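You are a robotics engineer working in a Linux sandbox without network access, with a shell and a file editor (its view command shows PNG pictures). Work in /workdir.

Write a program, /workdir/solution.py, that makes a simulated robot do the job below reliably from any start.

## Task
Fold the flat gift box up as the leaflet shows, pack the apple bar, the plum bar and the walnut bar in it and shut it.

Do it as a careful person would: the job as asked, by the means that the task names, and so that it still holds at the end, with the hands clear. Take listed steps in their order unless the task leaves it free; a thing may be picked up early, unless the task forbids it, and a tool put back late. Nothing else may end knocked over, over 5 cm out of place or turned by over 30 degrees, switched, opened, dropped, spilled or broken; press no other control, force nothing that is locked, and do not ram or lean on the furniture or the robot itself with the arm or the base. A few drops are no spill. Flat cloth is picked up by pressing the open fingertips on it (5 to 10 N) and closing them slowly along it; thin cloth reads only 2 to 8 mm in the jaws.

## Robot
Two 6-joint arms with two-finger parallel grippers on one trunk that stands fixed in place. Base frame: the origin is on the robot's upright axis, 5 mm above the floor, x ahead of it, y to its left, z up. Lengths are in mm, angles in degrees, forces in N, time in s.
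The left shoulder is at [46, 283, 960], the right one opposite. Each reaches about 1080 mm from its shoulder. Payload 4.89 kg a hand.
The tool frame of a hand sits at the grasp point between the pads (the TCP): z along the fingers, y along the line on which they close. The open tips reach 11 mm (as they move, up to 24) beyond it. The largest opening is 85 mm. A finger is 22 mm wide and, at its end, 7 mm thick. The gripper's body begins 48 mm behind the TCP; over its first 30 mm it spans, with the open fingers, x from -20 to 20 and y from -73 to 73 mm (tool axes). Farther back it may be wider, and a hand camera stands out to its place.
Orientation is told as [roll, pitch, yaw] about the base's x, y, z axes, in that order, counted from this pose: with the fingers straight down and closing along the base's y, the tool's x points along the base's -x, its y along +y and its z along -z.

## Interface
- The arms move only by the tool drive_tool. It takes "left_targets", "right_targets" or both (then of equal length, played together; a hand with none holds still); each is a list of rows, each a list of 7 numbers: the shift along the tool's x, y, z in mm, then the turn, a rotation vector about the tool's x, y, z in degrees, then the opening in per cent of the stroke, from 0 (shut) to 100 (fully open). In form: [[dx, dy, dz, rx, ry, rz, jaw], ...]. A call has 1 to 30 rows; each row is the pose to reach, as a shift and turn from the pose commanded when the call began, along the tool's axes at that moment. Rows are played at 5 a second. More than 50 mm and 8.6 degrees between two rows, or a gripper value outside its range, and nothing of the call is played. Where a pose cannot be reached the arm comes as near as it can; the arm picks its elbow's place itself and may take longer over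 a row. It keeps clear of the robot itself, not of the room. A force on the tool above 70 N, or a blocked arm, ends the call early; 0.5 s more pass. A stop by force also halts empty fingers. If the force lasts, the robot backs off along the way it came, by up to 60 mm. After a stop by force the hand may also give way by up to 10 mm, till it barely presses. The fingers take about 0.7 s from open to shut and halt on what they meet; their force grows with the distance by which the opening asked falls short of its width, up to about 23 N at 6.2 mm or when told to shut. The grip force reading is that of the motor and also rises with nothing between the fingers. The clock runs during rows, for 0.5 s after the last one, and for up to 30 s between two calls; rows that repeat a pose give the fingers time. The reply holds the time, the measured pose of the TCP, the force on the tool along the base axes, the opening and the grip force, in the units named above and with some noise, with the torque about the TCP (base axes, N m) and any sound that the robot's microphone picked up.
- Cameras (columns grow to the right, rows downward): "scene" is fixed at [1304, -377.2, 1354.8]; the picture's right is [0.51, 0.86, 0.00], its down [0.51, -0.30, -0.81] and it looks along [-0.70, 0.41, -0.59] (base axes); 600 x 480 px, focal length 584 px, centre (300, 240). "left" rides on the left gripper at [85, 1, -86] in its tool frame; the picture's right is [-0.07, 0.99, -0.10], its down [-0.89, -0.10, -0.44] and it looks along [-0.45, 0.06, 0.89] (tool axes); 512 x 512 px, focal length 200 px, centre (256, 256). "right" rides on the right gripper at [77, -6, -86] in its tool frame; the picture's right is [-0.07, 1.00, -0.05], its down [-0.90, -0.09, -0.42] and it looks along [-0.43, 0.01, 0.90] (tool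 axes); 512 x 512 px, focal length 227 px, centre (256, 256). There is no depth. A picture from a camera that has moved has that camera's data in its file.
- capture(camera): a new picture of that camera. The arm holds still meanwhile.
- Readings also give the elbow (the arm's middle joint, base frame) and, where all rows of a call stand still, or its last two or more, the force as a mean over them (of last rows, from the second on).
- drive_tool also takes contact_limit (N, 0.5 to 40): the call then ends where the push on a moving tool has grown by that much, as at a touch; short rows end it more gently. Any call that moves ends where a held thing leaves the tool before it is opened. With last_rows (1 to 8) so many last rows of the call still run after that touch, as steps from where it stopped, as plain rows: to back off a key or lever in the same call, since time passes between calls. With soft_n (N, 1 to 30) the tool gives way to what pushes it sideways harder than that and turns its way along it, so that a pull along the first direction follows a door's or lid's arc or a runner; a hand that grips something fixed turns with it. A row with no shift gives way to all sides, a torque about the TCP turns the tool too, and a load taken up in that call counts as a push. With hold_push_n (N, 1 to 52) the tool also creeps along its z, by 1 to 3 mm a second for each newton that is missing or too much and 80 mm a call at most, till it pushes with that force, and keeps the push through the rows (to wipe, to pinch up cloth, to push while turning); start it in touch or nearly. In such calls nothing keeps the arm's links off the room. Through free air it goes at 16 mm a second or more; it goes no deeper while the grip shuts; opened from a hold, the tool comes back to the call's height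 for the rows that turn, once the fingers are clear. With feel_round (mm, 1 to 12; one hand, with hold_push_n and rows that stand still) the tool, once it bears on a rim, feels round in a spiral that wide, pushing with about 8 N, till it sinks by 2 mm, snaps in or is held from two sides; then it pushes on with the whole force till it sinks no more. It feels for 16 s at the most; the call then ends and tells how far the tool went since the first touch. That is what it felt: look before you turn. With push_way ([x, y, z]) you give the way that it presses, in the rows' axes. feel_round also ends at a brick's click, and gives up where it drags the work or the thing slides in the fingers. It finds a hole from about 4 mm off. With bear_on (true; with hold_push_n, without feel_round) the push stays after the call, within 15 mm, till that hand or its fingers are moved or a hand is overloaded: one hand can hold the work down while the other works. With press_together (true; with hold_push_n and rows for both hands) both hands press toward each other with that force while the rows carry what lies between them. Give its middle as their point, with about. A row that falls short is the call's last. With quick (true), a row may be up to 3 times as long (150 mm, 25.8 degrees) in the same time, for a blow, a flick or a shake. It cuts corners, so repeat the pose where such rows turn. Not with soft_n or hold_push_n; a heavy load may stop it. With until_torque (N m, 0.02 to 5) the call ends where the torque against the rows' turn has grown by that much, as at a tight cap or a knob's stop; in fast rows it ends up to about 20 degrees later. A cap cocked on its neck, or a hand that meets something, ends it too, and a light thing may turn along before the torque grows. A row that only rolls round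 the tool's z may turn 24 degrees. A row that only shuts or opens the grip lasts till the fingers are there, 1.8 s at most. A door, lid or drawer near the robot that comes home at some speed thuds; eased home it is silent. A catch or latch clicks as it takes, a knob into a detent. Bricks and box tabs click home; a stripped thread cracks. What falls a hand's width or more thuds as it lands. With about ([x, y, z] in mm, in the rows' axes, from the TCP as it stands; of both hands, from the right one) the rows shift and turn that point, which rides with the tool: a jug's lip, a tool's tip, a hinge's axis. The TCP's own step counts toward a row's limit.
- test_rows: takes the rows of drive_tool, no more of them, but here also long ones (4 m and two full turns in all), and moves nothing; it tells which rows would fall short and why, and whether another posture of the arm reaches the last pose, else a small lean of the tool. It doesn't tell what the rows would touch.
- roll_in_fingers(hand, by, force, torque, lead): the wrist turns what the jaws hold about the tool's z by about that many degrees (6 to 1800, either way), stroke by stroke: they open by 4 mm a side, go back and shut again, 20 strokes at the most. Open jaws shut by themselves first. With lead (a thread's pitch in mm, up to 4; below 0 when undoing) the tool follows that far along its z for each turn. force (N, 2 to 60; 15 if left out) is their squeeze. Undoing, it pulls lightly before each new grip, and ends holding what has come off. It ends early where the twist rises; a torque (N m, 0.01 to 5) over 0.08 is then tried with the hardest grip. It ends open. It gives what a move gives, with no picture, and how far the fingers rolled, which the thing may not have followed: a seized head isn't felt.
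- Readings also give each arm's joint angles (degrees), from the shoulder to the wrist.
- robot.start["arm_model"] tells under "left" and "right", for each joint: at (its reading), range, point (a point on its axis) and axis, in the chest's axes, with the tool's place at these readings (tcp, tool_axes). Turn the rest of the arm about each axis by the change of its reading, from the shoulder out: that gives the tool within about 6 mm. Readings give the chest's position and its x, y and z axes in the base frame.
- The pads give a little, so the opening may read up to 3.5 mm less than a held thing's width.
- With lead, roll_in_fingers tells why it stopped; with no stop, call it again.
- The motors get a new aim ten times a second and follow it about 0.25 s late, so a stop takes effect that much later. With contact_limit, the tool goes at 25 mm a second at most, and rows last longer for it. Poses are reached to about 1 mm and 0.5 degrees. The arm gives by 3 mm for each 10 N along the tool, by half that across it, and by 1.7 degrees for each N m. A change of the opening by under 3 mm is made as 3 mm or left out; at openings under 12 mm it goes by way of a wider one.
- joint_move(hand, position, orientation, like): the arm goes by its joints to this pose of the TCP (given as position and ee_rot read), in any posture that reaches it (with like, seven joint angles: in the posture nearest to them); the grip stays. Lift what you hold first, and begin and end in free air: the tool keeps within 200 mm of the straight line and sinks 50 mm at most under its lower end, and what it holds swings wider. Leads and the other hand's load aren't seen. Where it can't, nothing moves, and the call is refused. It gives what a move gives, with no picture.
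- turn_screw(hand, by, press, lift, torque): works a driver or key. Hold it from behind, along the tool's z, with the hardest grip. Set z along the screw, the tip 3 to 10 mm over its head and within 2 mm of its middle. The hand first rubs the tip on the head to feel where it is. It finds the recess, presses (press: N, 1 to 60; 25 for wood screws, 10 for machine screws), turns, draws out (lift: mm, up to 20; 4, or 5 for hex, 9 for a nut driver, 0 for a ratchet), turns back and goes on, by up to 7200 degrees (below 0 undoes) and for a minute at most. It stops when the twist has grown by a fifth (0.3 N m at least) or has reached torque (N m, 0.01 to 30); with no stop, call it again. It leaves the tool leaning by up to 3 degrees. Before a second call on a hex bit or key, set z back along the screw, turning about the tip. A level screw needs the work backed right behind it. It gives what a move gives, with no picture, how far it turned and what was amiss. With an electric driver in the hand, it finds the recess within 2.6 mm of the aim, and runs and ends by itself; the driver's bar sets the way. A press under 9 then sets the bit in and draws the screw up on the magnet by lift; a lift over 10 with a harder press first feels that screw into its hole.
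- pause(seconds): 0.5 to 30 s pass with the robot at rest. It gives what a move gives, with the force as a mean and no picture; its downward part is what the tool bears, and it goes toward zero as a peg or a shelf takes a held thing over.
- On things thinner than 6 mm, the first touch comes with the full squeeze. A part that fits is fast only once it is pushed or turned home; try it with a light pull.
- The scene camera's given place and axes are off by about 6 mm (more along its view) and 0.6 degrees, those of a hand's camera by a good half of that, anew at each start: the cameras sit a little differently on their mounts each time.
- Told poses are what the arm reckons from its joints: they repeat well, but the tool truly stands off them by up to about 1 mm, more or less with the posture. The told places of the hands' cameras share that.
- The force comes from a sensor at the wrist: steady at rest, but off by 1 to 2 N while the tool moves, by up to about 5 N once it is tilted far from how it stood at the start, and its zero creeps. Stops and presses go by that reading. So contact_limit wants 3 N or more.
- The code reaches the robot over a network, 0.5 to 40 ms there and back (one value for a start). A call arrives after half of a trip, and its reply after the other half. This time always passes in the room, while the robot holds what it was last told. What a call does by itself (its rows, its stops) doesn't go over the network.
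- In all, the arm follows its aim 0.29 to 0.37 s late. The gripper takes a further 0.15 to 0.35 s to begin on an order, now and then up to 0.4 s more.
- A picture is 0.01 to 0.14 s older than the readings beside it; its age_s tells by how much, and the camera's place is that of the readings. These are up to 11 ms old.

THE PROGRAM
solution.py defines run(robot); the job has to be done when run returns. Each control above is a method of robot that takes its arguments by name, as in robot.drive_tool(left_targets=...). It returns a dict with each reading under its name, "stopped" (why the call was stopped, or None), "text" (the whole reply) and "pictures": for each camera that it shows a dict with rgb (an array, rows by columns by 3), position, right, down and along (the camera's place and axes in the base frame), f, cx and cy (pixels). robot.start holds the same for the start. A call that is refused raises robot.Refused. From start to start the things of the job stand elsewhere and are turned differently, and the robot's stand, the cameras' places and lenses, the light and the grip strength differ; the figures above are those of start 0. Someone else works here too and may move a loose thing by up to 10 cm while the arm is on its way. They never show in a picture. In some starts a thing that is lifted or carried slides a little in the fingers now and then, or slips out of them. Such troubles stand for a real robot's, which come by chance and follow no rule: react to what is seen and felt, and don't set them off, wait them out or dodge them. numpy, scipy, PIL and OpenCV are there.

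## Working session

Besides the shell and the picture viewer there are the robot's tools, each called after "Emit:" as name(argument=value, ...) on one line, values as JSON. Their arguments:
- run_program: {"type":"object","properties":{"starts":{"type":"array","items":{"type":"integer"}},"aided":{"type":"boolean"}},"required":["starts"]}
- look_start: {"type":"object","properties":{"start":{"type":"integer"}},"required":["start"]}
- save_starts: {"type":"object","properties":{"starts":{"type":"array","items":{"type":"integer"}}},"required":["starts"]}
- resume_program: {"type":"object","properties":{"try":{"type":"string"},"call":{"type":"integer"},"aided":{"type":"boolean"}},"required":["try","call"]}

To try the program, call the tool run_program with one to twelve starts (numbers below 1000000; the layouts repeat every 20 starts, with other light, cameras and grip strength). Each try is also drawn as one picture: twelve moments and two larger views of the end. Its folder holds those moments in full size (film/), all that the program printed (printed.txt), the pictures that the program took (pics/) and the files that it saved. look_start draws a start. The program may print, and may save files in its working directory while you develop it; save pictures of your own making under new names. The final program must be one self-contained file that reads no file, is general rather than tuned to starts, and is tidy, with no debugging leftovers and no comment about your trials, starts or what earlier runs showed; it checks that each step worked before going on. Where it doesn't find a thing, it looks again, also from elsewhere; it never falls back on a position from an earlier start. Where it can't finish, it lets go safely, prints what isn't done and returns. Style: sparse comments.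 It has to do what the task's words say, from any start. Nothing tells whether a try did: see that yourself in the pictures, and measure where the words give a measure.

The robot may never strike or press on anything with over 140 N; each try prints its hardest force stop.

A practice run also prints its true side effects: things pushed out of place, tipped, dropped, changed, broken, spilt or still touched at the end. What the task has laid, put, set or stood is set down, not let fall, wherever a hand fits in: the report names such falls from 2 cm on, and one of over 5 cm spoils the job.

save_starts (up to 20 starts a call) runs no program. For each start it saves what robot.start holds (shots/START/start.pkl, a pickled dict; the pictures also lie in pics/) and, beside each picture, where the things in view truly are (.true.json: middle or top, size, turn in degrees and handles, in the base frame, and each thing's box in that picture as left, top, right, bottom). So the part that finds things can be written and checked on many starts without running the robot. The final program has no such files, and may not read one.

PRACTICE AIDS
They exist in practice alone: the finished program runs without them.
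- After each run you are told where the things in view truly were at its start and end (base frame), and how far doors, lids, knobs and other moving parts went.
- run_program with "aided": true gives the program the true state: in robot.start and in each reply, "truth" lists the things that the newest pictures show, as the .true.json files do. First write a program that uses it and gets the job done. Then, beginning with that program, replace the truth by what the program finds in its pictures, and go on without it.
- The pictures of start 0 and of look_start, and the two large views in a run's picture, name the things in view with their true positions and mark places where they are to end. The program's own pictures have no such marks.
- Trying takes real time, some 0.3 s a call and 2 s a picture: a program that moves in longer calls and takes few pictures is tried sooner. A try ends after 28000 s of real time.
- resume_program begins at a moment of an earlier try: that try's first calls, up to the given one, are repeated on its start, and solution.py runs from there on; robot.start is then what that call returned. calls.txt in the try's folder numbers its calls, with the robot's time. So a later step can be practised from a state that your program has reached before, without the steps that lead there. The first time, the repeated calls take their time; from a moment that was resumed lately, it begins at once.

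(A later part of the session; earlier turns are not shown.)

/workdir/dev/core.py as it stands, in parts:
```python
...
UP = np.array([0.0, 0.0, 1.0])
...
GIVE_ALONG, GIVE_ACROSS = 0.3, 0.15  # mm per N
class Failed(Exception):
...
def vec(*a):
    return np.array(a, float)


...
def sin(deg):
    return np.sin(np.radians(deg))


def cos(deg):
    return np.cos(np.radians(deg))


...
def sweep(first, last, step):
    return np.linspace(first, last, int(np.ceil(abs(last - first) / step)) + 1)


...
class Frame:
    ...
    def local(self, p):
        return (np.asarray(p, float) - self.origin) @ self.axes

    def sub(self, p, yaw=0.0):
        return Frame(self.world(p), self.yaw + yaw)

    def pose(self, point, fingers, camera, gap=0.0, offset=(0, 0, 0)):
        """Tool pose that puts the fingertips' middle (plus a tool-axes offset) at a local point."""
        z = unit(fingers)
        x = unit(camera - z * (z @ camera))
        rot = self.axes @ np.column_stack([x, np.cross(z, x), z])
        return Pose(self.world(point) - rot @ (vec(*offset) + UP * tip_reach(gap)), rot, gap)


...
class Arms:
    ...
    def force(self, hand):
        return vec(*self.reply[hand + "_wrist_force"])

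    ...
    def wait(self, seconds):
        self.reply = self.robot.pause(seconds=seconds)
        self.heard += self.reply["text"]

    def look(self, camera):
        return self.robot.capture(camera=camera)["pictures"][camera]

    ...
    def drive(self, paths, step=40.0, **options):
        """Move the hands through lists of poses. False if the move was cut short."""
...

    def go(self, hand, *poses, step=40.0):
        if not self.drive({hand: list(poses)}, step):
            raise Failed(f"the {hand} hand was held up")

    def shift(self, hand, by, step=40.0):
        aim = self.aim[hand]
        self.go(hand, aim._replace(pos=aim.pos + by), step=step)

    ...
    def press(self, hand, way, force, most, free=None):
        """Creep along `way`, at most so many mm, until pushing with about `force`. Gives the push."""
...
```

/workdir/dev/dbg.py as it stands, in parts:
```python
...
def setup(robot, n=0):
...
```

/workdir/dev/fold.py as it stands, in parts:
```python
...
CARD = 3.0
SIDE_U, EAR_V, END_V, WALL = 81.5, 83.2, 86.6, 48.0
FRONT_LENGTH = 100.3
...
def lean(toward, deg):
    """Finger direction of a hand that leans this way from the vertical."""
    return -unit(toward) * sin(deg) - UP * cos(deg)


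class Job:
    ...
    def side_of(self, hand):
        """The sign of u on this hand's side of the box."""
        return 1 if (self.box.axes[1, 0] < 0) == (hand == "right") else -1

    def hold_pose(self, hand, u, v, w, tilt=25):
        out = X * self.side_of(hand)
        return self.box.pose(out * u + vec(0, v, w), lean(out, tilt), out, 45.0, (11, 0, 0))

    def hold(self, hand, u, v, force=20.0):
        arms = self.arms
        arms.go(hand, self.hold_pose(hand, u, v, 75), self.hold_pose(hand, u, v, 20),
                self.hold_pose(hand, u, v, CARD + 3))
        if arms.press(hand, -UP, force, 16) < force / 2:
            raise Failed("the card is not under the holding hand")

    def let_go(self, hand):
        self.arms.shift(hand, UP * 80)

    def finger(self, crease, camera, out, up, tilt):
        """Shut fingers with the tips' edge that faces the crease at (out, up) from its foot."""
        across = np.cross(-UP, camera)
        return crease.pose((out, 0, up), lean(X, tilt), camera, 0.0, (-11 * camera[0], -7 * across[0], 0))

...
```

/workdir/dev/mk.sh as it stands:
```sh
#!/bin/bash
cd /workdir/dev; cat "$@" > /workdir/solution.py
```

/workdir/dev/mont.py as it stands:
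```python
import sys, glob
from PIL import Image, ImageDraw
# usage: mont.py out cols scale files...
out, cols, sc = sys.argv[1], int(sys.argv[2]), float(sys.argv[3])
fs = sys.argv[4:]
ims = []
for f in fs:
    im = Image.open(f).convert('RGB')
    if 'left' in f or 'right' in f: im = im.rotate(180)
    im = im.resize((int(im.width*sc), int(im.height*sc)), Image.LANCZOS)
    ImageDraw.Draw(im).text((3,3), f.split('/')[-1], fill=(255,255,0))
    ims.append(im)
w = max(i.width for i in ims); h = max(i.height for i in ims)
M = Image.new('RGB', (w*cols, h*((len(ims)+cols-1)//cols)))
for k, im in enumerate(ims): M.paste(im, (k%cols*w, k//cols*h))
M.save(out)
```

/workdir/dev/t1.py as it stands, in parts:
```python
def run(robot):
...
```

```bash
cd /workdir; cat dev/fold.py; cat dev/dbg.py; cat dev/t1.py; cat dev/t2.py; cat dev/vis.py
```

```text
# ---------------------------------------------------------------- folding

CARD = 3.0
SIDE_U, EAR_V, END_V, WALL = 81.5, 83.2, 86.6, 48.0
FRONT_LENGTH = 100.3
LID_V, LID_LENGTH, WING_U, WING, FLAP = 134.6, 163.3, 77.0, 40.0, 40.0
X, Y = vec(1, 0, 0), vec(0, 1, 0)


def lean(toward, deg):
    """Finger direction of a hand that leans this way from the vertical."""
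    return -unit(toward) * sin(deg) - UP * cos(deg)


class Job:
    def __init__(self, robot):
        self.arms = Arms(robot)
        self.box = None

    def side_of(self, hand):
        """The sign of u on this hand's side of the box."""
        return 1 if (self.box.axes[1, 0] < 0) == (hand == "right") else -1

    def hold_pose(self, hand, u, v, w, tilt=25):
        out = X * self.side_of(hand)
        return self.box.pose(out * u + vec(0, v, w), lean(out, tilt), out, 45.0, (11, 0, 0))

    def hold(self, hand, u, v, force=20.0):
        arms = self.arms
        arms.go(hand, self.hold_pose(hand, u, v, 75), self.hold_pose(hand, u, v, 20),
                self.hold_pose(hand, u, v, CARD + 3))
        if arms.press(hand, -UP, force, 16) < force / 2:
            raise Failed("the card is not under the holding hand")

    def let_go(self, hand):
        self.arms.shift(hand, UP * 80)

    def finger(self, crease, camera, out, up, tilt):
        """Shut fingers with the tips' edge that faces the crease at (out, up) from its foot."""
        across = np.cross(-UP, camera)
        return crease.pose((out, 0, up), lean(X, tilt), camera, 0.0, (-11 * camera[0], -7 * across[0], 0))

    def pry(self, hand, crease, length, camera, grip=8.0):
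        """Lift a flat panel by friction on its edge, far enough that it stays off the table."""
        arms = self.arms
        inward = -crease.axes[:, 0]
        arms.go(hand, *[self.finger(crease, camera, length + 4, up, 0) for up in (75, 12, 2)])
        free = arms.force(hand)
        arms.shift(hand, -UP * 1.8, step=2)
        bearing = arms.press(hand, -UP, 2.0, 2.4, free)
        arms.shift(hand, UP * max(0.0, bearing - 1) * GIVE_ALONG + inward * 4, step=2)
        arms.press(hand, inward, grip, 7, free)
        start = arms.aim[hand]
        arc = [start._replace(pos=start.pos + length * (inward * (1 - cos(a)) + UP * sin(a)))
               for a in sweep(0, 32, 4)]
        arms.go(hand, *arc[1:6], step=6)
        lifted = (free - arms.force(hand)) @ inward > grip / 3
        arms.go(hand, *arc[6:], step=6)
        arms.shift(hand, -inward * (0.16 * length + 7))
        return lifted

    def push_arc(self, crease, camera, length, first, last):
        """Poses that take a pried panel round its crease: first by its edge, then by its face."""
        poses = []
        for a in sweep(first, last, 8):
            tilt = np.interp(a, [12, 35], [8, 20])
            edge = vec(length * cos(a) + CARD / 2 * sin(a), CARD / 2 * (1 - cos(a)) + length * sin(a))
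            lag = np.interp(a, [12, 50], [6, 11])
            back = min(a + tilt, 90) - a
            tip = edge - lag * vec(sin(back), cos(back))
            poses.append(self.finger(crease, camera, *tip, tilt))
        return poses

    def fold_up(self, hand, crease, length, camera, angle, dwell):
        arms = self.arms
        self.pry(hand, crease, length, camera)
        arms.go(hand, self.finger(crease, camera, length + 3, 4.5, 8), step=15)
        arms.go(hand, *self.push_arc(crease, camera, length, 12, 50), step=8)
        arms.go(hand, *self.push_arc(crease, camera, length, 50, angle), step=8)
        arms.wait(dwell)
        arms.go(hand, *self.push_arc(crease, camera, length, angle, angle / 2)[::2])
        arms.shift(hand, UP * 40)

    def fold_side(self, hand, dwell):
        s = self.side_of(hand)
        self.fold_up(hand, self.box.sub((s * SIDE_U, 0, 0), 90 - 90 * s), WALL, X, 136, dwell)

    def ear_pose(self, s, e, angle, w, radius=42.0, slant=10.0):
        along = vec(-s * sin(angle), e * cos(angle), 0)
        normal = vec(s * cos(angle), e * sin(angle), 0)
        clear = CARD / 2 + 11 * abs(normal[0]) + 9 * abs(normal[1])
        p = vec(s * (SIDE_U + w * np.tan(np.radians(slant))), e * EAR_V, w) + along * radius + normal * clear
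        return self.box.pose(p, lean(X * s, slant), X * s)

    def fold_ear(self, hand, e, top, dwell):
        arms, s = self.arms, self.side_of(hand)
        arms.go(hand, self.ear_pose(s, e, -12, 75), self.ear_pose(s, e, -12, 26))
        arms.go(hand, *[self.ear_pose(s, e, a, 26) for a in sweep(0, top, 14)], step=15)
        arms.wait(dwell)
        arms.go(hand, *[self.ear_pose(s, e, a, 26) for a in sweep(top, 90, 25)], self.ear_pose(s, e, 88, 75))

    def raise_front(self, hand):
        arms, s = self.arms, self.side_of(hand)
        crease = self.box.sub((0, -END_V, 0), -90)
        camera = Y * s
        self.pry(hand, crease, FRONT_LENGTH, camera, 6.0)
        arms.go(hand, self.finger(crease, camera, FRONT_LENGTH + 8, 4, 10), step=20)
        arc = self.push_arc(crease.sub((5, 0, 0)), camera, FRONT_LENGTH, 12, 90)
        arc = [p._replace(pos=p.pos - UP * 7) for p in arc]
        arms.go(hand, *arc[:3], step=8)
        arms.go(hand, *arc[3:7], step=12)
        arms.go(hand, *arc[7:], step=12)
        arms.wait(3)


# ---- dev only
import pickle, sys
SHORT = {'right side':'RS','left side':'LS','right front ear':'RFE','left front ear':'LFE','right back ear':'RBE','left back ear':'LBE','front wall':'FW','wall top':'WT','inner wall':'IW','back wall':'BW','lid':'LID','lid flap':'FLAP','right lid wing':'RW','left lid wing':'LW'}
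def f1(v): return '('+','.join(f'{x:.1f}' for x in v)+')'
def log(*a):
    with open('log.txt','a') as f: print(*a, file=f)
def true_box(T):
    T = {t['name'].replace('flat gift box','').strip(): t for t in T}
    ref = {'right side':(81.5,0),'left side':(-81.5,0),'front wall':(0,-86.6),'back wall':(0,86.6)}
    A = [(0,0)]+[ref[n] for n in ref if n in T]; Bp = [T['']['centre'][:2]]+[T[n]['pivot'][:2] for n in ref if n in T]
    ys = [T['']['yaw']]
    A, Bp = np.array(A,float), np.array(Bp,float)
    a, b = A-A.mean(0), Bp-Bp.mean(0)
    yaw = T['']['yaw']
    if len(A) > 2: yaw += wrap(np.degrees(np.arctan2((a[:,0]*b[:,1]-a[:,1]*b[:,0]).sum(), (a*b).sum()))-yaw)*.6
    o = Bp.mean(0)-turn(UP,yaw)[:2,:2]@A.mean(0)
    z = (T['']['centre'][2]+sum(T['']['foot_top_z']))/3-1.5
    return Frame((*o,z), yaw)
class Spy:
    def __init__(s, robot, n=0):
        s.r, s.start, s.Refused, s.n = robot, robot.start, robot.Refused, n
        s.job = None; s.seen = {}; s.truth = robot.start.get('truth')
    def __getattr__(s, name):
        def call(**kw):
            r = getattr(s.r, name)(**kw); s.n += 1
            fr = sys._getframe(1)
            while fr.f_back and type(fr.f_locals.get('self')).__name__ != 'Job' and fr.f_code.co_name not in ('run','main'): fr = fr.f_back
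            line = f"{s.n} {fr.f_code.co_name}"
            B = s.job.box if s.job and s.job.box else Frame((0,0,0),0)
            if name == 'capture': line += ' cap '+kw['camera']
            if name == 'test_rows':
                log(line, r['text'][:200]); return r
            if 'left_position' in r and name != 'capture':
                line += f" {r['time_s']:.0f}s"
                for h in ('left','right'):
                    if h+'_targets' in kw or name != 'drive_tool':
                        R = Rotation.from_euler('xyz', r[h+'_ee_rot'], degrees=True).as_matrix() @ np.diag([-1.,1,-1])
                        g = r[h+'_finger_gap']
                        line += f" {h[0]}{f1(B.local(vec(*r[h+'_position'])+R[:,2]*tip_reach(g)))} F{f1(vec(*r[h+'_wrist_force'])@B.axes)}" + (f" g{g:.0f}" if g > 1 else '')
            if r.get('truth'):
                s.truth = r['truth']; line += ' |'
                for t in r['truth']:
                    n = t['name'].replace('flat gift box','').strip()
                    if n == '' or n.endswith(' bar'):
                        c = B.local(t['centre']); k = n[:1] or 'B'
                        v = vec(*c, wrap(t['yaw']-B.yaw), t['tilt']); txt = f"{k}({c[0]:.0f},{c[1]:.0f},{c[2]:.0f},{v[3]:.0f}d"+(f",tilt{t['tilt']}" if t['tilt'] else '')+')'
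                        if n: v = vec(*t['centre'], t['yaw'], t['tilt']); s.seen.setdefault(k, v)
                    elif 'now' in t: k = SHORT[n]; v = vec(t['now']); txt = f"{k}={t['now']:.0f}"
                    else: continue
                    if np.abs(v-s.seen.get(k, 0)).max() > (.9 if len(v) == 1 else 1.3): s.seen[k] = v; line += ' '+txt
            extra = [l[:160] for l in r['text'].split('\n') if not l.startswith(('left_','right_','time_s','chest','left joints','right joints'))] if name != 'capture' else []
            log(line, *extra)
            return r
        return call
def setup(robot, n=0):
    spy = Spy(robot, n); job = Job(spy); spy.job = job
    for h in job.arms.aim:
        a = job.arms.aim[h]; F = job.arms.force(h)
        if a.gap < 1: a = a._replace(gap=0.)
        if np.linalg.norm(F) > 3: a = a._replace(pos=a.pos - a.rot@((F@a.rot)*vec(.25,.25,.35)))
        job.arms.aim[h] = a
    if spy.truth:
        if not any(t['name']=='flat gift box' for t in spy.truth): job.arms.look('scene')
        job.box = true_box(spy.truth)
    return spy, job, job.arms
def run(robot):
    spy, job, arms = setup(robot)
    B = job.box
    arms.drive({'left':[job.hold_pose('left',60,0,220)], 'right':[job.hold_pose('right',140,0,150,0)]})
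    job.hold('left', 25, 0)
    job.fold_side('right', 25)
    job.let_go('left')
    arms.go('left', job.hold_pose('left',135,0,90,0))
    job.hold('right', 25, 0)
    job.fold_side('left', 8)
    job.fold_ear('left', 1, 168, 6)
    job.fold_ear('left', -1, 168, 2)
    arms.look('left')
    job.let_go('right')
    arms.go('right', job.hold_pose('right',110,100,90,10))
    job.hold('left', 25, 10)
    job.fold_ear('right', 1, 174, 6)
    job.fold_ear('right', -1, 160, 6)
    arms.look('right')
    job.raise_front('right')
    arms.look('scene')
def pry(job, hand, crease, length, camera, grip, tilt=0, angs=(3,6,9,12,15,20,25,30,36)):
    arms = job.arms
    inward = -crease.axes[:, 0]
    log('PRY', camera, grip, tilt)
    arms.go(hand, *[job.finger(crease, camera, length + 4, up+ (11 if camera[0] else 7)*2*sin(tilt), tilt) for up in (55, 12, 2)])
    free = arms.force(hand)
    arms.shift(hand, -UP * 2.4, step=2)
    bearing = arms.press(hand, -UP, 2.0, 2.4, free)
    arms.shift(hand, UP * max(0.0, bearing - 1) * GIVE_ALONG + inward * (4+grip*.35), step=2)
    arms.press(hand, inward, grip, 7, free)
    start = arms.aim[hand]
    for a in angs:
        arms.go(hand, start._replace(pos=start.pos + length * (inward * (1 - cos(a)) + UP * sin(a))), step=3)
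        if (free - arms.force(hand)) @ inward < 1.5: break
    arms.shift(hand, -inward * (0.16 * length + 12))
    return a
def run(robot):
    spy, job, arms = setup(robot)
    B = job.box
    arms.drive({'left':[job.hold_pose('left',60,0,220)], 'right':[job.hold_pose('right',140,0,150,0)]})
    job.hold('left', 25, 0, 36)
    c = B.sub((SIDE_U,0,0),0)
    if pry(job,'right',c,WALL,X,8) < 20:
        if pry(job,'right',c,WALL,X,15) < 20:
            pry(job,'right',c,WALL,-Y,15)
    c = B.sub((0,-END_V,0),-90)
    pry(job,'right',c,FRONT_LENGTH,Y,9, angs=(2,4,8,12,16,20,25,30))
    c = B.sub((WING_U,215,0),0)
    pry(job,'right',c,WING,-Y,8, angs=(4,8,12,16,20,25,30))
    arms.look('scene')
import numpy as np, cv2, json
from PIL import Image
def load(f):
    d = json.load(open(f.replace('.png','.json')))
    d = {k: (np.array(v) if isinstance(v, list) else v) for k, v in d.items()}
    d['rgb'] = np.array(Image.open(f).convert('RGB')); return d
def proj(pic, P):
    q = np.asarray(P, float) - pic['position']
    z = q @ pic['along']
    return np.stack([pic['cx'] + pic['f']*(q @ pic['right'])/z, pic['cy'] + pic['f']*(q @ pic['down'])/z], -1), z
def ortho(pic, o, ex, ey, us, vs):
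    U, Vv = np.meshgrid(us, vs)
    P = o + U[..., None]*ex + Vv[..., None]*ey
    uv, z = proj(pic, P)
    uv[z < 10] = -100
    return cv2.remap(pic['rgb'], (uv[..., 0]-.5).astype('f4'), (uv[..., 1]-.5).astype('f4'), cv2.INTER_CUBIC)
def truth(i):
    T={}
    for c in ['scene','left','right']:
        for t in json.load(open(f'/workdir/shots/{i}/pics/000_{c}.true.json'))['things']: T[t['name']]=t
    return T
```

View /workdir/start0/pics/000_scene.png

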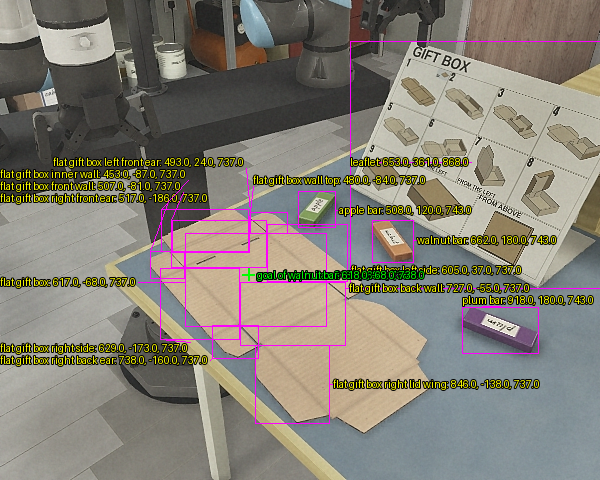

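```bash
cd /workdir; ls pics runs/002_start0/pics runs/012_start0; cat shots/0/pics/000_scene.true.json | head -c 6000; cat runs/012_start0/log.txt 2>/dev/null | head -5
```

```text
pics:

runs/002_start0/pics:
000_left.json
000_left.png
000_right.json
000_right.png
000_scene.json
000_scene.png
006_left.json
006_left.png
008_left.json
008_left.png
011_left.json
011_left.png
013_left.json
013_left.png
015_left.json
015_left.png
017_left.json
017_left.png
018_scene.json
018_scene.png
022_right.json
022_right.png
024_right.json
024_right.png
027_right.json
027_right.png
029_right.json
029_right.png

runs/012_start0:
calls.txt
film
film.png
log.txt
pics
printed.txt
solution.py
{"time_s": 0.0, "things": [{"name": "flat gift box", "centre": [617.0, -68.0, 737.0], "size": [163.0, 173.0, 3.0], "yaw": -83.0, "tilt": 0, "foot_top_z": [735.0, 738.0], "box": [185, 233, 326, 326]}, {"name": "apple bar", "centre": [508.0, 120.0, 743.0], "size": [102.0, 35.0, 16.0], "yaw": 124.0, "tilt": 0, "foot_top_z": [735.0, 751.0], "box": [298, 191, 335, 227]}, {"name": "flat gift box inside", "top": [618.0, -68.0, 738.0], "size": [136.0, 136.0], "yaw": -83.0}, {"name": "plum bar", "centre": [918.0, 180.0, 743.0], "size": [102.0, 35.0, 16.0], "yaw": -153.0, "tilt": 0, "foot_top_z": [735.0, 751.0], "box": [462, 307, 538, 353]}, {"name": "walnut bar", "centre": [662.0, 180.0, 743.0], "size": [102.0, 35.0, 16.0], "yaw": -14.0, "tilt": 0, "foot_top_z": [735.0, 751.0], "box": [372, 220, 413, 262]}, {"name": "flat gift box right side", "centre": [629.0, -173.0, 737.0], "moves": "turns", "axis": [-0.99, -0.11, 0.0], "pivot": [626.0, -149.0, 737.0], "now": 0.0, "shut_open": [90.0, 0.0], "box": [160, 268, 239, 339]}, {"name": "flat gift box right front ear", "centre": [517.0, -186.0, 737.0], "handles": [[494.0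, -184.0, 737.0]], "moves": "turns", "axis": [-0.11, 0.99, 0.0], "pivot": [546.0, -183.0, 737.0], "now": -0.0, "shut_open": [90.0, 0.0], "box": [150, 251, 184, 278]}, {"name": "leaflet", "centre": [653.0, 361.0, 868.0], "size": [420.0, 193.0, 265.0], "yaw": 11.0, "tilt": 0, "foot_top_z": [735.0, 1001.0], "box": [350, 41, 600, 288]}, {"name": "flat gift box right back ear", "centre": [738.0, -160.0, 737.0], "handles": [[758.0, -154.0, 737.0]], "moves": "turns", "axis": [0.11, -0.99, 0.0], "pivot": [712.0, -164.0, 737.0], "now": 0.0, "shut_open": [90.0, 0.0], "box": [212, 325, 258, 358]}, {"name": "flat gift box front wall", "centre": [507.0, -81.0, 737.0], "moves": "turns", "axis": [-0.11, 0.99, 0.0], "pivot": [531.0, -78.0, 737.0], "now": -0.0, "shut_open": [90.0, 0.0], "box": [171, 220, 266, 267]}, {"name": "flat gift box wall top", "centre": [480.0, -84.0, 737.0], "moves": "turns", "axis": [-0.11, 0.99, 0.0], "pivot": [483.0, -83.0, 737.0], "now": -0.0, "shut_open": [90.0, 0.0], "box": [172, 220, 249, 252]}, {"name": "flat gift box inner wall", "centre": [453.0, -87.0, 737.0], "handles": [[437.0, -89.0, 737.0]], "moves": "turns", "axis": [-0.11, 0.99, 0.0], "pivot": [476.0, -84.0, 737.0], "now": 0.0, "shut_open": [90.0, 0.0], "box": [161, 209, 248, 251]}, {"name": "flat gift box back wall", "centre": [727.0, -55.0, 737.0], "moves": "turns", "axis": [0.11, -0.99, 0.0], "pivot": [703.0, -58.0, 737.0], "now": -0.0, "shut_open": [90.0, 0.0], "box": [240, 282, 345, 345]}, {"name": "flat gift box right lid wing", "centre": [846.0, -138.0, 737.0], "handles": [[858.0, -150.0, 737.0]], "moves": "turns", "axis": [-0.99, -0.11, 0.0], "pivot": [841.0, -120.0, 737.0], "now": 0.0, "shut_open": [90.0, 0.0], "box": [255, 345, 329, 423]}, {"name": "flat gift box left side", "centre": [605.0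, 37.0, 737.0], "moves": "turns", "axis": [0.99, 0.11, 0.0], "pivot": [607.0, 13.0, 737.0], "now": 0.0, "shut_open": [90.0, 0.0], "box": [267, 224, 347, 281]}, {"name": "flat gift box left front ear", "centre": [493.0, 24.0, 737.0], "handles": [[472.0, 12.0, 737.0]], "moves": "turns", "axis": [-0.11, 0.99, 0.0], "pivot": [522.0, 28.0, 737.0], "now": -0.0, "shut_open": [90.0, 0.0], "box": [250, 212, 287, 233]}]}1 run 3s l(-49.9,-0.2,224.4) F(-1.5,-0.0,0.0) g45 r(128.5,0.1,150.0) F(0.0,0.1,0.4) g45 | B(0,0,2,0d)
2 hold 5s l(-15.1,-0.3,10.5) F(-1.1,0.1,0.2) g45 |
3 hold 7s l(-15.0,0.3,7.0) F(-1.3,-2.2,19.0) g47 |
4 hold 9s l(-15.0,0.4,6.9) F(-1.2,-3.9,24.6) g47 |
PRY [1. 0. 0.] 8 0
```

```bash
cd /workdir; python3 dev/mont.py /tmp/m.png 2 1.5 runs/002_start0/pics/006_left.png runs/002_start0/pics/008_left.png runs/002_start0/pics/011_left.png runs/002_start0/pics/013_left.png; cat runs/012_start0/log.txt | cut -c1-200
```

```text
1 run 3s l(-49.9,-0.2,224.4) F(-1.5,-0.0,0.0) g45 r(128.5,0.1,150.0) F(0.0,0.1,0.4) g45 | B(0,0,2,0d)
2 hold 5s l(-15.1,-0.3,10.5) F(-1.1,0.1,0.2) g45 |
3 hold 7s l(-15.0,0.3,7.0) F(-1.3,-2.2,19.0) g47 |
4 hold 9s l(-15.0,0.4,6.9) F(-1.2,-3.9,24.6) g47 |
PRY [1. 0. 0.] 8 0
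5 run 11s r(144.5,-0.5,2.5) F(-0.1,0.2,0.2) |
6 run 12s r(144.2,-0.2,0.2) F(0.3,-0.6,0.9) |
7 run 13s r(144.1,-0.3,0.2) F(0.2,0.3,2.0) |
8 run 14s r(140.2,-0.5,0.0) F(6.9,-0.2,2.6) |
9 run 15s r(140.3,-0.3,0.9) F(6.3,0.9,-0.9) | RS=1
10 run 16s r(140.3,-0.3,3.7) F(5.7,0.5,-1.6) | RS=4
11 run 17s r(139.8,-0.2,6.0) F(6.6,0.0,-2.6) | RS=7
12 run 18s r(139.5,-0.2,8.6) F(8.2,0.5,-2.3) | RS=10
13 run 19s r(138.7,-0.4,10.6) F(8.7,0.1,-2.7) | RS=12
14 run 20s r(134.8,-0.4,15.9) F(-0.0,0.6,-0.7) | RS=0
15 run 21s r(154.1,-0.2,15.7) F(-0.4,-0.2,0.1) |
PRY [0. 1. 0.] 9 0
16 run 24s r(-0.3,-198.3,1.6) F(-0.0,-0.2,0.1) |
17 run 25s r(-0.1,-198.5,0.1) F(0.2,-0.0,-0.2) |
18 run 26s r(0.1,-198.3,0.1) F(-1.0,-1.1,1.9) |
19 run 27s r(0.0,-192.9,0.1) F(-0.1,-5.1,3.4) |
20 run 28s r(0.0,-192.5,0.1) F(-0.9,-8.9,4.1) |
21 run 29s r(0.3,-192.4,1.2) F(0.4,-6.8,-0.4) |
22 run 30s r(0.3,-192.0,4.4) F(0.3,-7.2,-0.1) | IW=1 WT=1 FW=2
23 run 32s r(0.2,-191.0,12.2) F(0.8,-6.7,0.4) | IW=3 WT=4 FW=4
24 run 33s r(0.4,-189.6,19.6) F(1.4,-5.2,0.1) | IW=5 WT=6 FW=6
25 run 34s r(0.1,-187.7,26.3) F(1.2,-5.0,0.3) | IW=7 WT=7 FW=8
26 run 36s r(-0.0,-185.4,32.4) F(1.0,-5.6,-0.1) | IW=8 WT=9 FW=11
27 run 37s r(-0.2,-181.4,41.1) F(-0.4,-3.7,0.2) | IW=10 WT=11 FW=14
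28 run 38s r(-0.3,-175.9,49.2) F(-0.2,-0.5,-0.5) | IW=-0 WT=-0 FW=0
29 run 39s r(-0.3,-204.3,49.1) F(-0.9,0.2,-0.1) |
PRY [-0. -1. -0.] 8 0
30 run 43s r(128.1,215.0,2.2) F(-0.1,-0.3,0.0) |
31 run 44s r(127.8,214.7,0.5) F(-0.6,-0.0,0.0) |
32 run 45s r(128.0,214.4,-0.1) F(-0.1,0.5,2.0) |
33 run 46s r(122.8,215.0,0.0) F(4.9,0.7,1.6) |
34 run 47s r(122.4,215.2,0.0) F(5.4,0.8,1.4) |
35 run 48s r(122.1,215.5,0.0) F(6.6,3.0,1.2) |
36 run 49s r(121.6,215.4,2.0) F(5.4,3.3,-0.8) |
37 run 50s r(120.6,215.5,4.7) F(5.9,3.0,-1.1) | RW=2 BW=2
38 run 51s r(118.0,214.8,7.5) F(-0.1,0.0,-0.4) | BW=0
39 run 53s r(136.7,215.4,7.6) F(-0.5,-0.0,-0.3) |
40 run cap scene |
```

View /tmp/m.png

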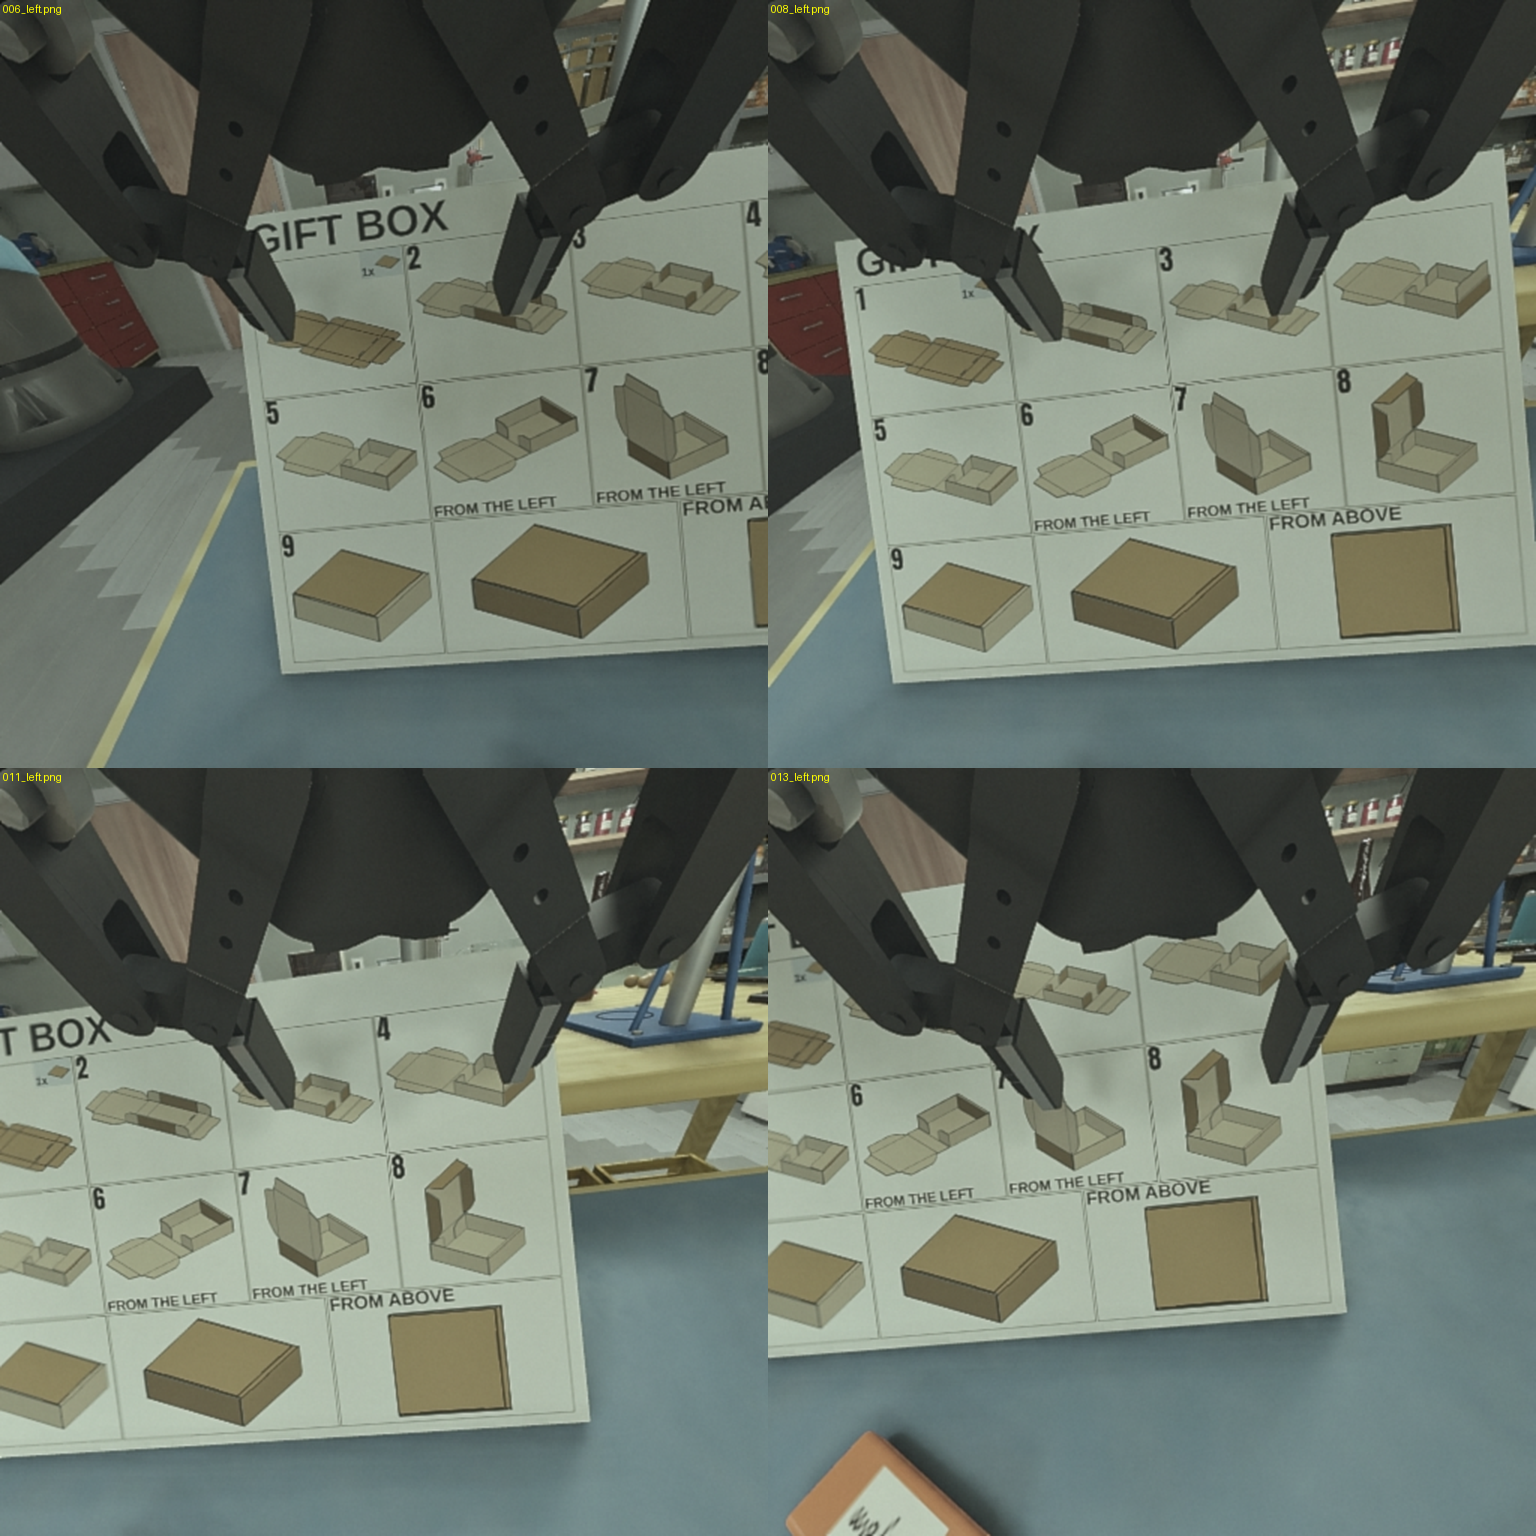

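```bash
cd /workdir; nproc; free -g | head -2; ls runs/009_start0; cat runs/009_start0/log.txt 2>/dev/null | cut -c1-200 | tail -40 || true; tail -30 runs/009_start0/printed.txt | cut -c1-220
```

```text
2
               total        used        free      shared  buff/cache   available
Mem:               3           0           3           0           0           3
calls.txt
film
film.png
log.txt
pics
printed.txt
solution.py
1[] 34s r(149.7,0.3,4.6) F(-0.1,-0.6,0.2) | B(-0,0,1d) RS=13 
2[] 36s r(133.4,0.9,5.2) F(8.8,-1.1,1.0) e(2.8,0.9,0.7) re(0.2,-0.3,-0.1) | B(-0,0,1d) RS=21 
3[to90] 38s r(94.8,0.8,35.9) F(4.5,0.9,1.0) e(1.2,0.7,-0.1) re(0.3,-0.2,-0.1) | B(-0,0,1d) RS=87 
4[back] 39s r(125.0,0.4,15.5) F(-0.1,-0.7,0.4) | B(-0,0,1d) RS=42 
5[to90] 41s r(94.0,-0.0,35.5) F(4.3,0.4,-2.0) | B(-0,0,1d) RS=88 
6[back] 43s r(125.4,0.4,15.6) F(0.4,-0.9,0.2) | B(-0,0,1d) RS=44 
7[to90] 44s r(94.3,0.2,35.1) F(3.9,-0.9,-2.3) | B(-0,0,-0d) RS=88 
8 wait Fl(-7.4,-2.5,22.6) Fr(3.5,-1.0,-2.0) | B(-0,0,-0d) RS=88 
9[back] 55s r(125.1,0.4,15.2) F(-0.3,-0.6,0.8) | B(-0,0,-0d) RS=51 
10[to135] 57s r(61.7,0.3,29.7) F(3.5,-1.0,1.2) | B(-0,0,-0d) RS=134 
11[back] 60s r(114.9,0.5,28.3) F(-0.6,-0.0,0.6) | B(-0,0,-0d) RS=68 
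12[to155] 62s r(56.2,0.1,22.6) F(12.0,-4.6,13.6) e(4.0,0.1,5.7) re(-0.0,0.3,0.2) | B(-0,0,-0d) RS=145 RBE=-21 RFE=-21 
13[back] 64s r(111.9,0.5,30.1) F(-0.1,-0.8,0.1) | B(-0,0,-0d) RS=75 RBE=-10 RFE=-10 
14[to170] 67s r(52.6,0.4,16.1) F(11.4,-8.4,23.9) e(4.3,0.3,10.1) re(0.5,0.2,0.4) | B(-0,0,-0d) RS=155 RBE=-54 RFE=-55 
15[back] 69s r(111.7,0.1,29.9) F(-0.1,-0.8,-0.1) | B(-0,0,-0d) RS=83 RBE=-32 RFE=-32 
16[to170] 72s r(51.6,0.7,14.5) F(11.9,-6.4,21.1) e(3.1,0.6,8.6) re(0.3,-0.3,0.2) | B(-0,0,-0d) RS=159 RBE=-72 RFE=-72 
17 wait Fl(-7.5,-0.8,23.3) Fr(11.6,-5.6,20.5) | B(-0,0,1d) RS=160 RBE=-75 RFE=-75 
18[back] 80s r(112.0,0.3,30.1) F(-0.3,-0.7,0.5) | B(-0,0,1d) RS=94 RBE=-41 RFE=-41 
19 wait Fl(-7.1,-1.7,24.1) Fr(-0.2,-0.5,0.4) | B(-0,0,-0d) RS=94 RBE=-41 RFE=-41 
20 wait Fl(-5.4,-0.7,24.0) Fr(-0.3,-0.6,0.3) | B(0,-0,-0d) RS=94 RBE=-41 RFE=-41 
```

```bash
cd /workdir/dev; python3 - <<'E'
s=open('core.py').read()
s=s.replace('''    def go(self, hand, *poses, step=40.0):
        if not self.drive({hand: list(poses)}, step):
            raise Failed(f"the {hand} hand was held up")
''','''    def go(self, hand, *poses, step=40.0):
        if self.drive({hand: list(poses)}, step):
            return
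        if "left the tool" not in self.reply["text"] or not self.drive({hand: [poses[-1]]}, step):
            raise Failed(f"the {hand} hand was held up")
''')
open('core.py','w').write(s)
s=open('fold.py').read()
a=s.index('    def finger(')
s=s[:a]+'''    def finger(self, crease, camera, out, up, tilt, gap=0.0):
        """Pose with the fingertip's edge that faces the crease at (out, up) from its foot."""
        across = np.cross(-UP, camera)
        offset = (-11 * camera[0], -(gap / 2 + 7) * across[0], 0)
        return crease.pose((out, 0, up), lean(X, tilt), camera, gap, offset)

    def pry(self, hand, crease, length, camera, grip, sag=0.0):
        """Lift a flat panel by friction on its edge, far enough that it stays off the table."""
        arms = self.arms
        inward = -crease.axes[:, 0]
        arms.go(hand, *[self.finger(crease, camera, length + 4, up, 0) for up in (75, 12, 2)])
        free = arms.force(hand)
        arms.shift(hand, -UP * 2.6, step=2)
        bearing = arms.press(hand, -UP, 2.0, 2.4, free)
        arms.shift(hand, UP * max(0.0, bearing - 1) * GIVE_ALONG + inward * (4 + 0.36 * grip), step=3)
        arms.press(hand, inward, grip, 7, free)
        slack = crease.local(arms.aim[hand].pos) - crease.local(self.finger(crease, camera, length, 0, 0).pos)
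        arc = []
        for a in sweep(4, 44, 5):
            radius = length + slack[0] - sag * min(a / 25, 1)
            arc.append(self.finger(crease, camera, radius * cos(a), radius * sin(a) + slack[2], 0))
        arms.go(hand, *arc[:3], step=10)
        arms.go(hand, *arc[3:], step=10)
        lifted = np.linalg.norm(free - arms.force(hand)) > grip / 3
        arms.shift(hand, -inward * (0.28 * length + 14) + UP * 4)
        return lifted

    def push_arc(self, crease, camera, length, first, last):
        """Poses that take a pried panel round its crease: first by its edge, then by its face."""
        poses = []
        for a in sweep(first, last, 9):
            tilt = np.interp(a, [12, 35], [8, 20])
            edge = vec(length * cos(a) + CARD / 2 * sin(a), CARD / 2 * (1 - cos(a)) + length * sin(a))
            lag = np.interp(a, [12, 50], [6, 11])
            back = min(a + tilt, 90) - a
            tip = edge - lag * vec(sin(back), cos(back))
            poses.append(self.finger(crease, camera, *tip, tilt))
        return poses

    def fold_up(self, hand, crease, length, camera, angle, dwell):
        arms = self.arms
        if not any(self.pry(hand, crease, length, camera, grip) for grip in (15, 19)):
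            raise Failed("a panel would not lift")
        arms.go(hand, self.finger(crease, camera, length + 4, 4.5, 8), step=15)
        arms.go(hand, *self.push_arc(crease, camera, length, 12, angle), step=9)
        arms.wait(dwell)
        arms.go(hand, *self.push_arc(crease, camera, length, angle, angle / 2)[::2])
        arms.shift(hand, UP * 40)

    def fold_side(self, hand, dwell):
        s = self.side_of(hand)
        self.fold_up(hand, self.box.sub((s * SIDE_U, 0, 0), 90 - 90 * s), WALL, X, 138, dwell)

    def ear_pose(self, s, e, angle, w, radius=42.0, slant=10.0):
        along = vec(-s * sin(angle), e * cos(angle), 0)
        normal = vec(s * cos(angle), e * sin(angle), 0)
        clear = CARD / 2 + 11 * abs(normal[0]) + 9 * abs(normal[1])
        p = vec(s * (SIDE_U + w * np.tan(np.radians(slant))), e * EAR_V, w) + along * radius + normal * clear
        return self.box.pose(p, lean(X * s, slant), X * s)

    def fold_ear(self, hand, e, top, dwell):
        arms, s = self.arms, self.side_of(hand)
        arms.go(hand, self.ear_pose(s, e, -14, 75), self.ear_pose(s, e, -14, 26))
        arms.go(hand, *[self.ear_pose(s, e, a, 26) for a in sweep(0, top, 14)], step=15)
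        if dwell:
            arms.wait(dwell)
        arms.go(hand, *[self.ear_pose(s, e, a, 26) for a in sweep(top, 85, 25)], self.ear_pose(s, e, 80, 75))

    def raise_front(self, hand):
        arms, s = self.arms, self.side_of(hand)
        crease = self.box.sub((0, -END_V, 0), -90)
        camera = Y * s
        if not any(self.pry(hand, crease, FRONT_LENGTH, camera, grip, 2.0) for grip in (9, 12)):
            raise Failed("the front wall would not lift")
        arc = [self.finger(crease, camera, 82 * cos(a) + 7 * sin(a) + 14 * max(0, cos(a * 1.3)), 82 * sin(a) - 6, 10)
               for a in sweep(15, 95, 8)]
        arms.go(hand, self.finger(crease, camera, FRONT_LENGTH + 10, 10, 10), step=20)
        arms.go(hand, *arc[:4], step=14)
        arms.go(hand, *arc[4:8], step=14)
        arms.go(hand, *arc[8:], step=14)


'''
open('fold.py','w').write(s)
open('t1.py','w').write('''def run(robot):
    spy, job, arms = setup(robot)
    B = job.box
    arms.drive({'left':[job.hold_pose('left',60,0,220)], 'right':[job.hold_pose('right',140,0,150,0)]})
    job.hold('left', 25, 0, 30)
    job.fold_side('right', 25)
    job.let_go('left')
    arms.go('left', job.hold_pose('left',135,0,90,0))
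    job.hold('right', 25, 0, 30)
    job.fold_side('left', 8)
    job.fold_ear('left', 1, 170, 6)
    job.fold_ear('left', -1, 170, 0)
    job.let_go('right')
    arms.go('right', job.hold_pose('right',110,100,90,10))
    job.hold('left', 25, 10, 30)
    job.fold_ear('right', 1, 180, 6)
    job.fold_ear('right', -1, 160, 3)
    job.raise_front('right')
    arms.look('scene')
''')
E
sed -i 's/force, 16) </force, 22) </' fold.py; ./mk.sh core.py fold.py dbg.py t1.py
```

```text
(no output)
```

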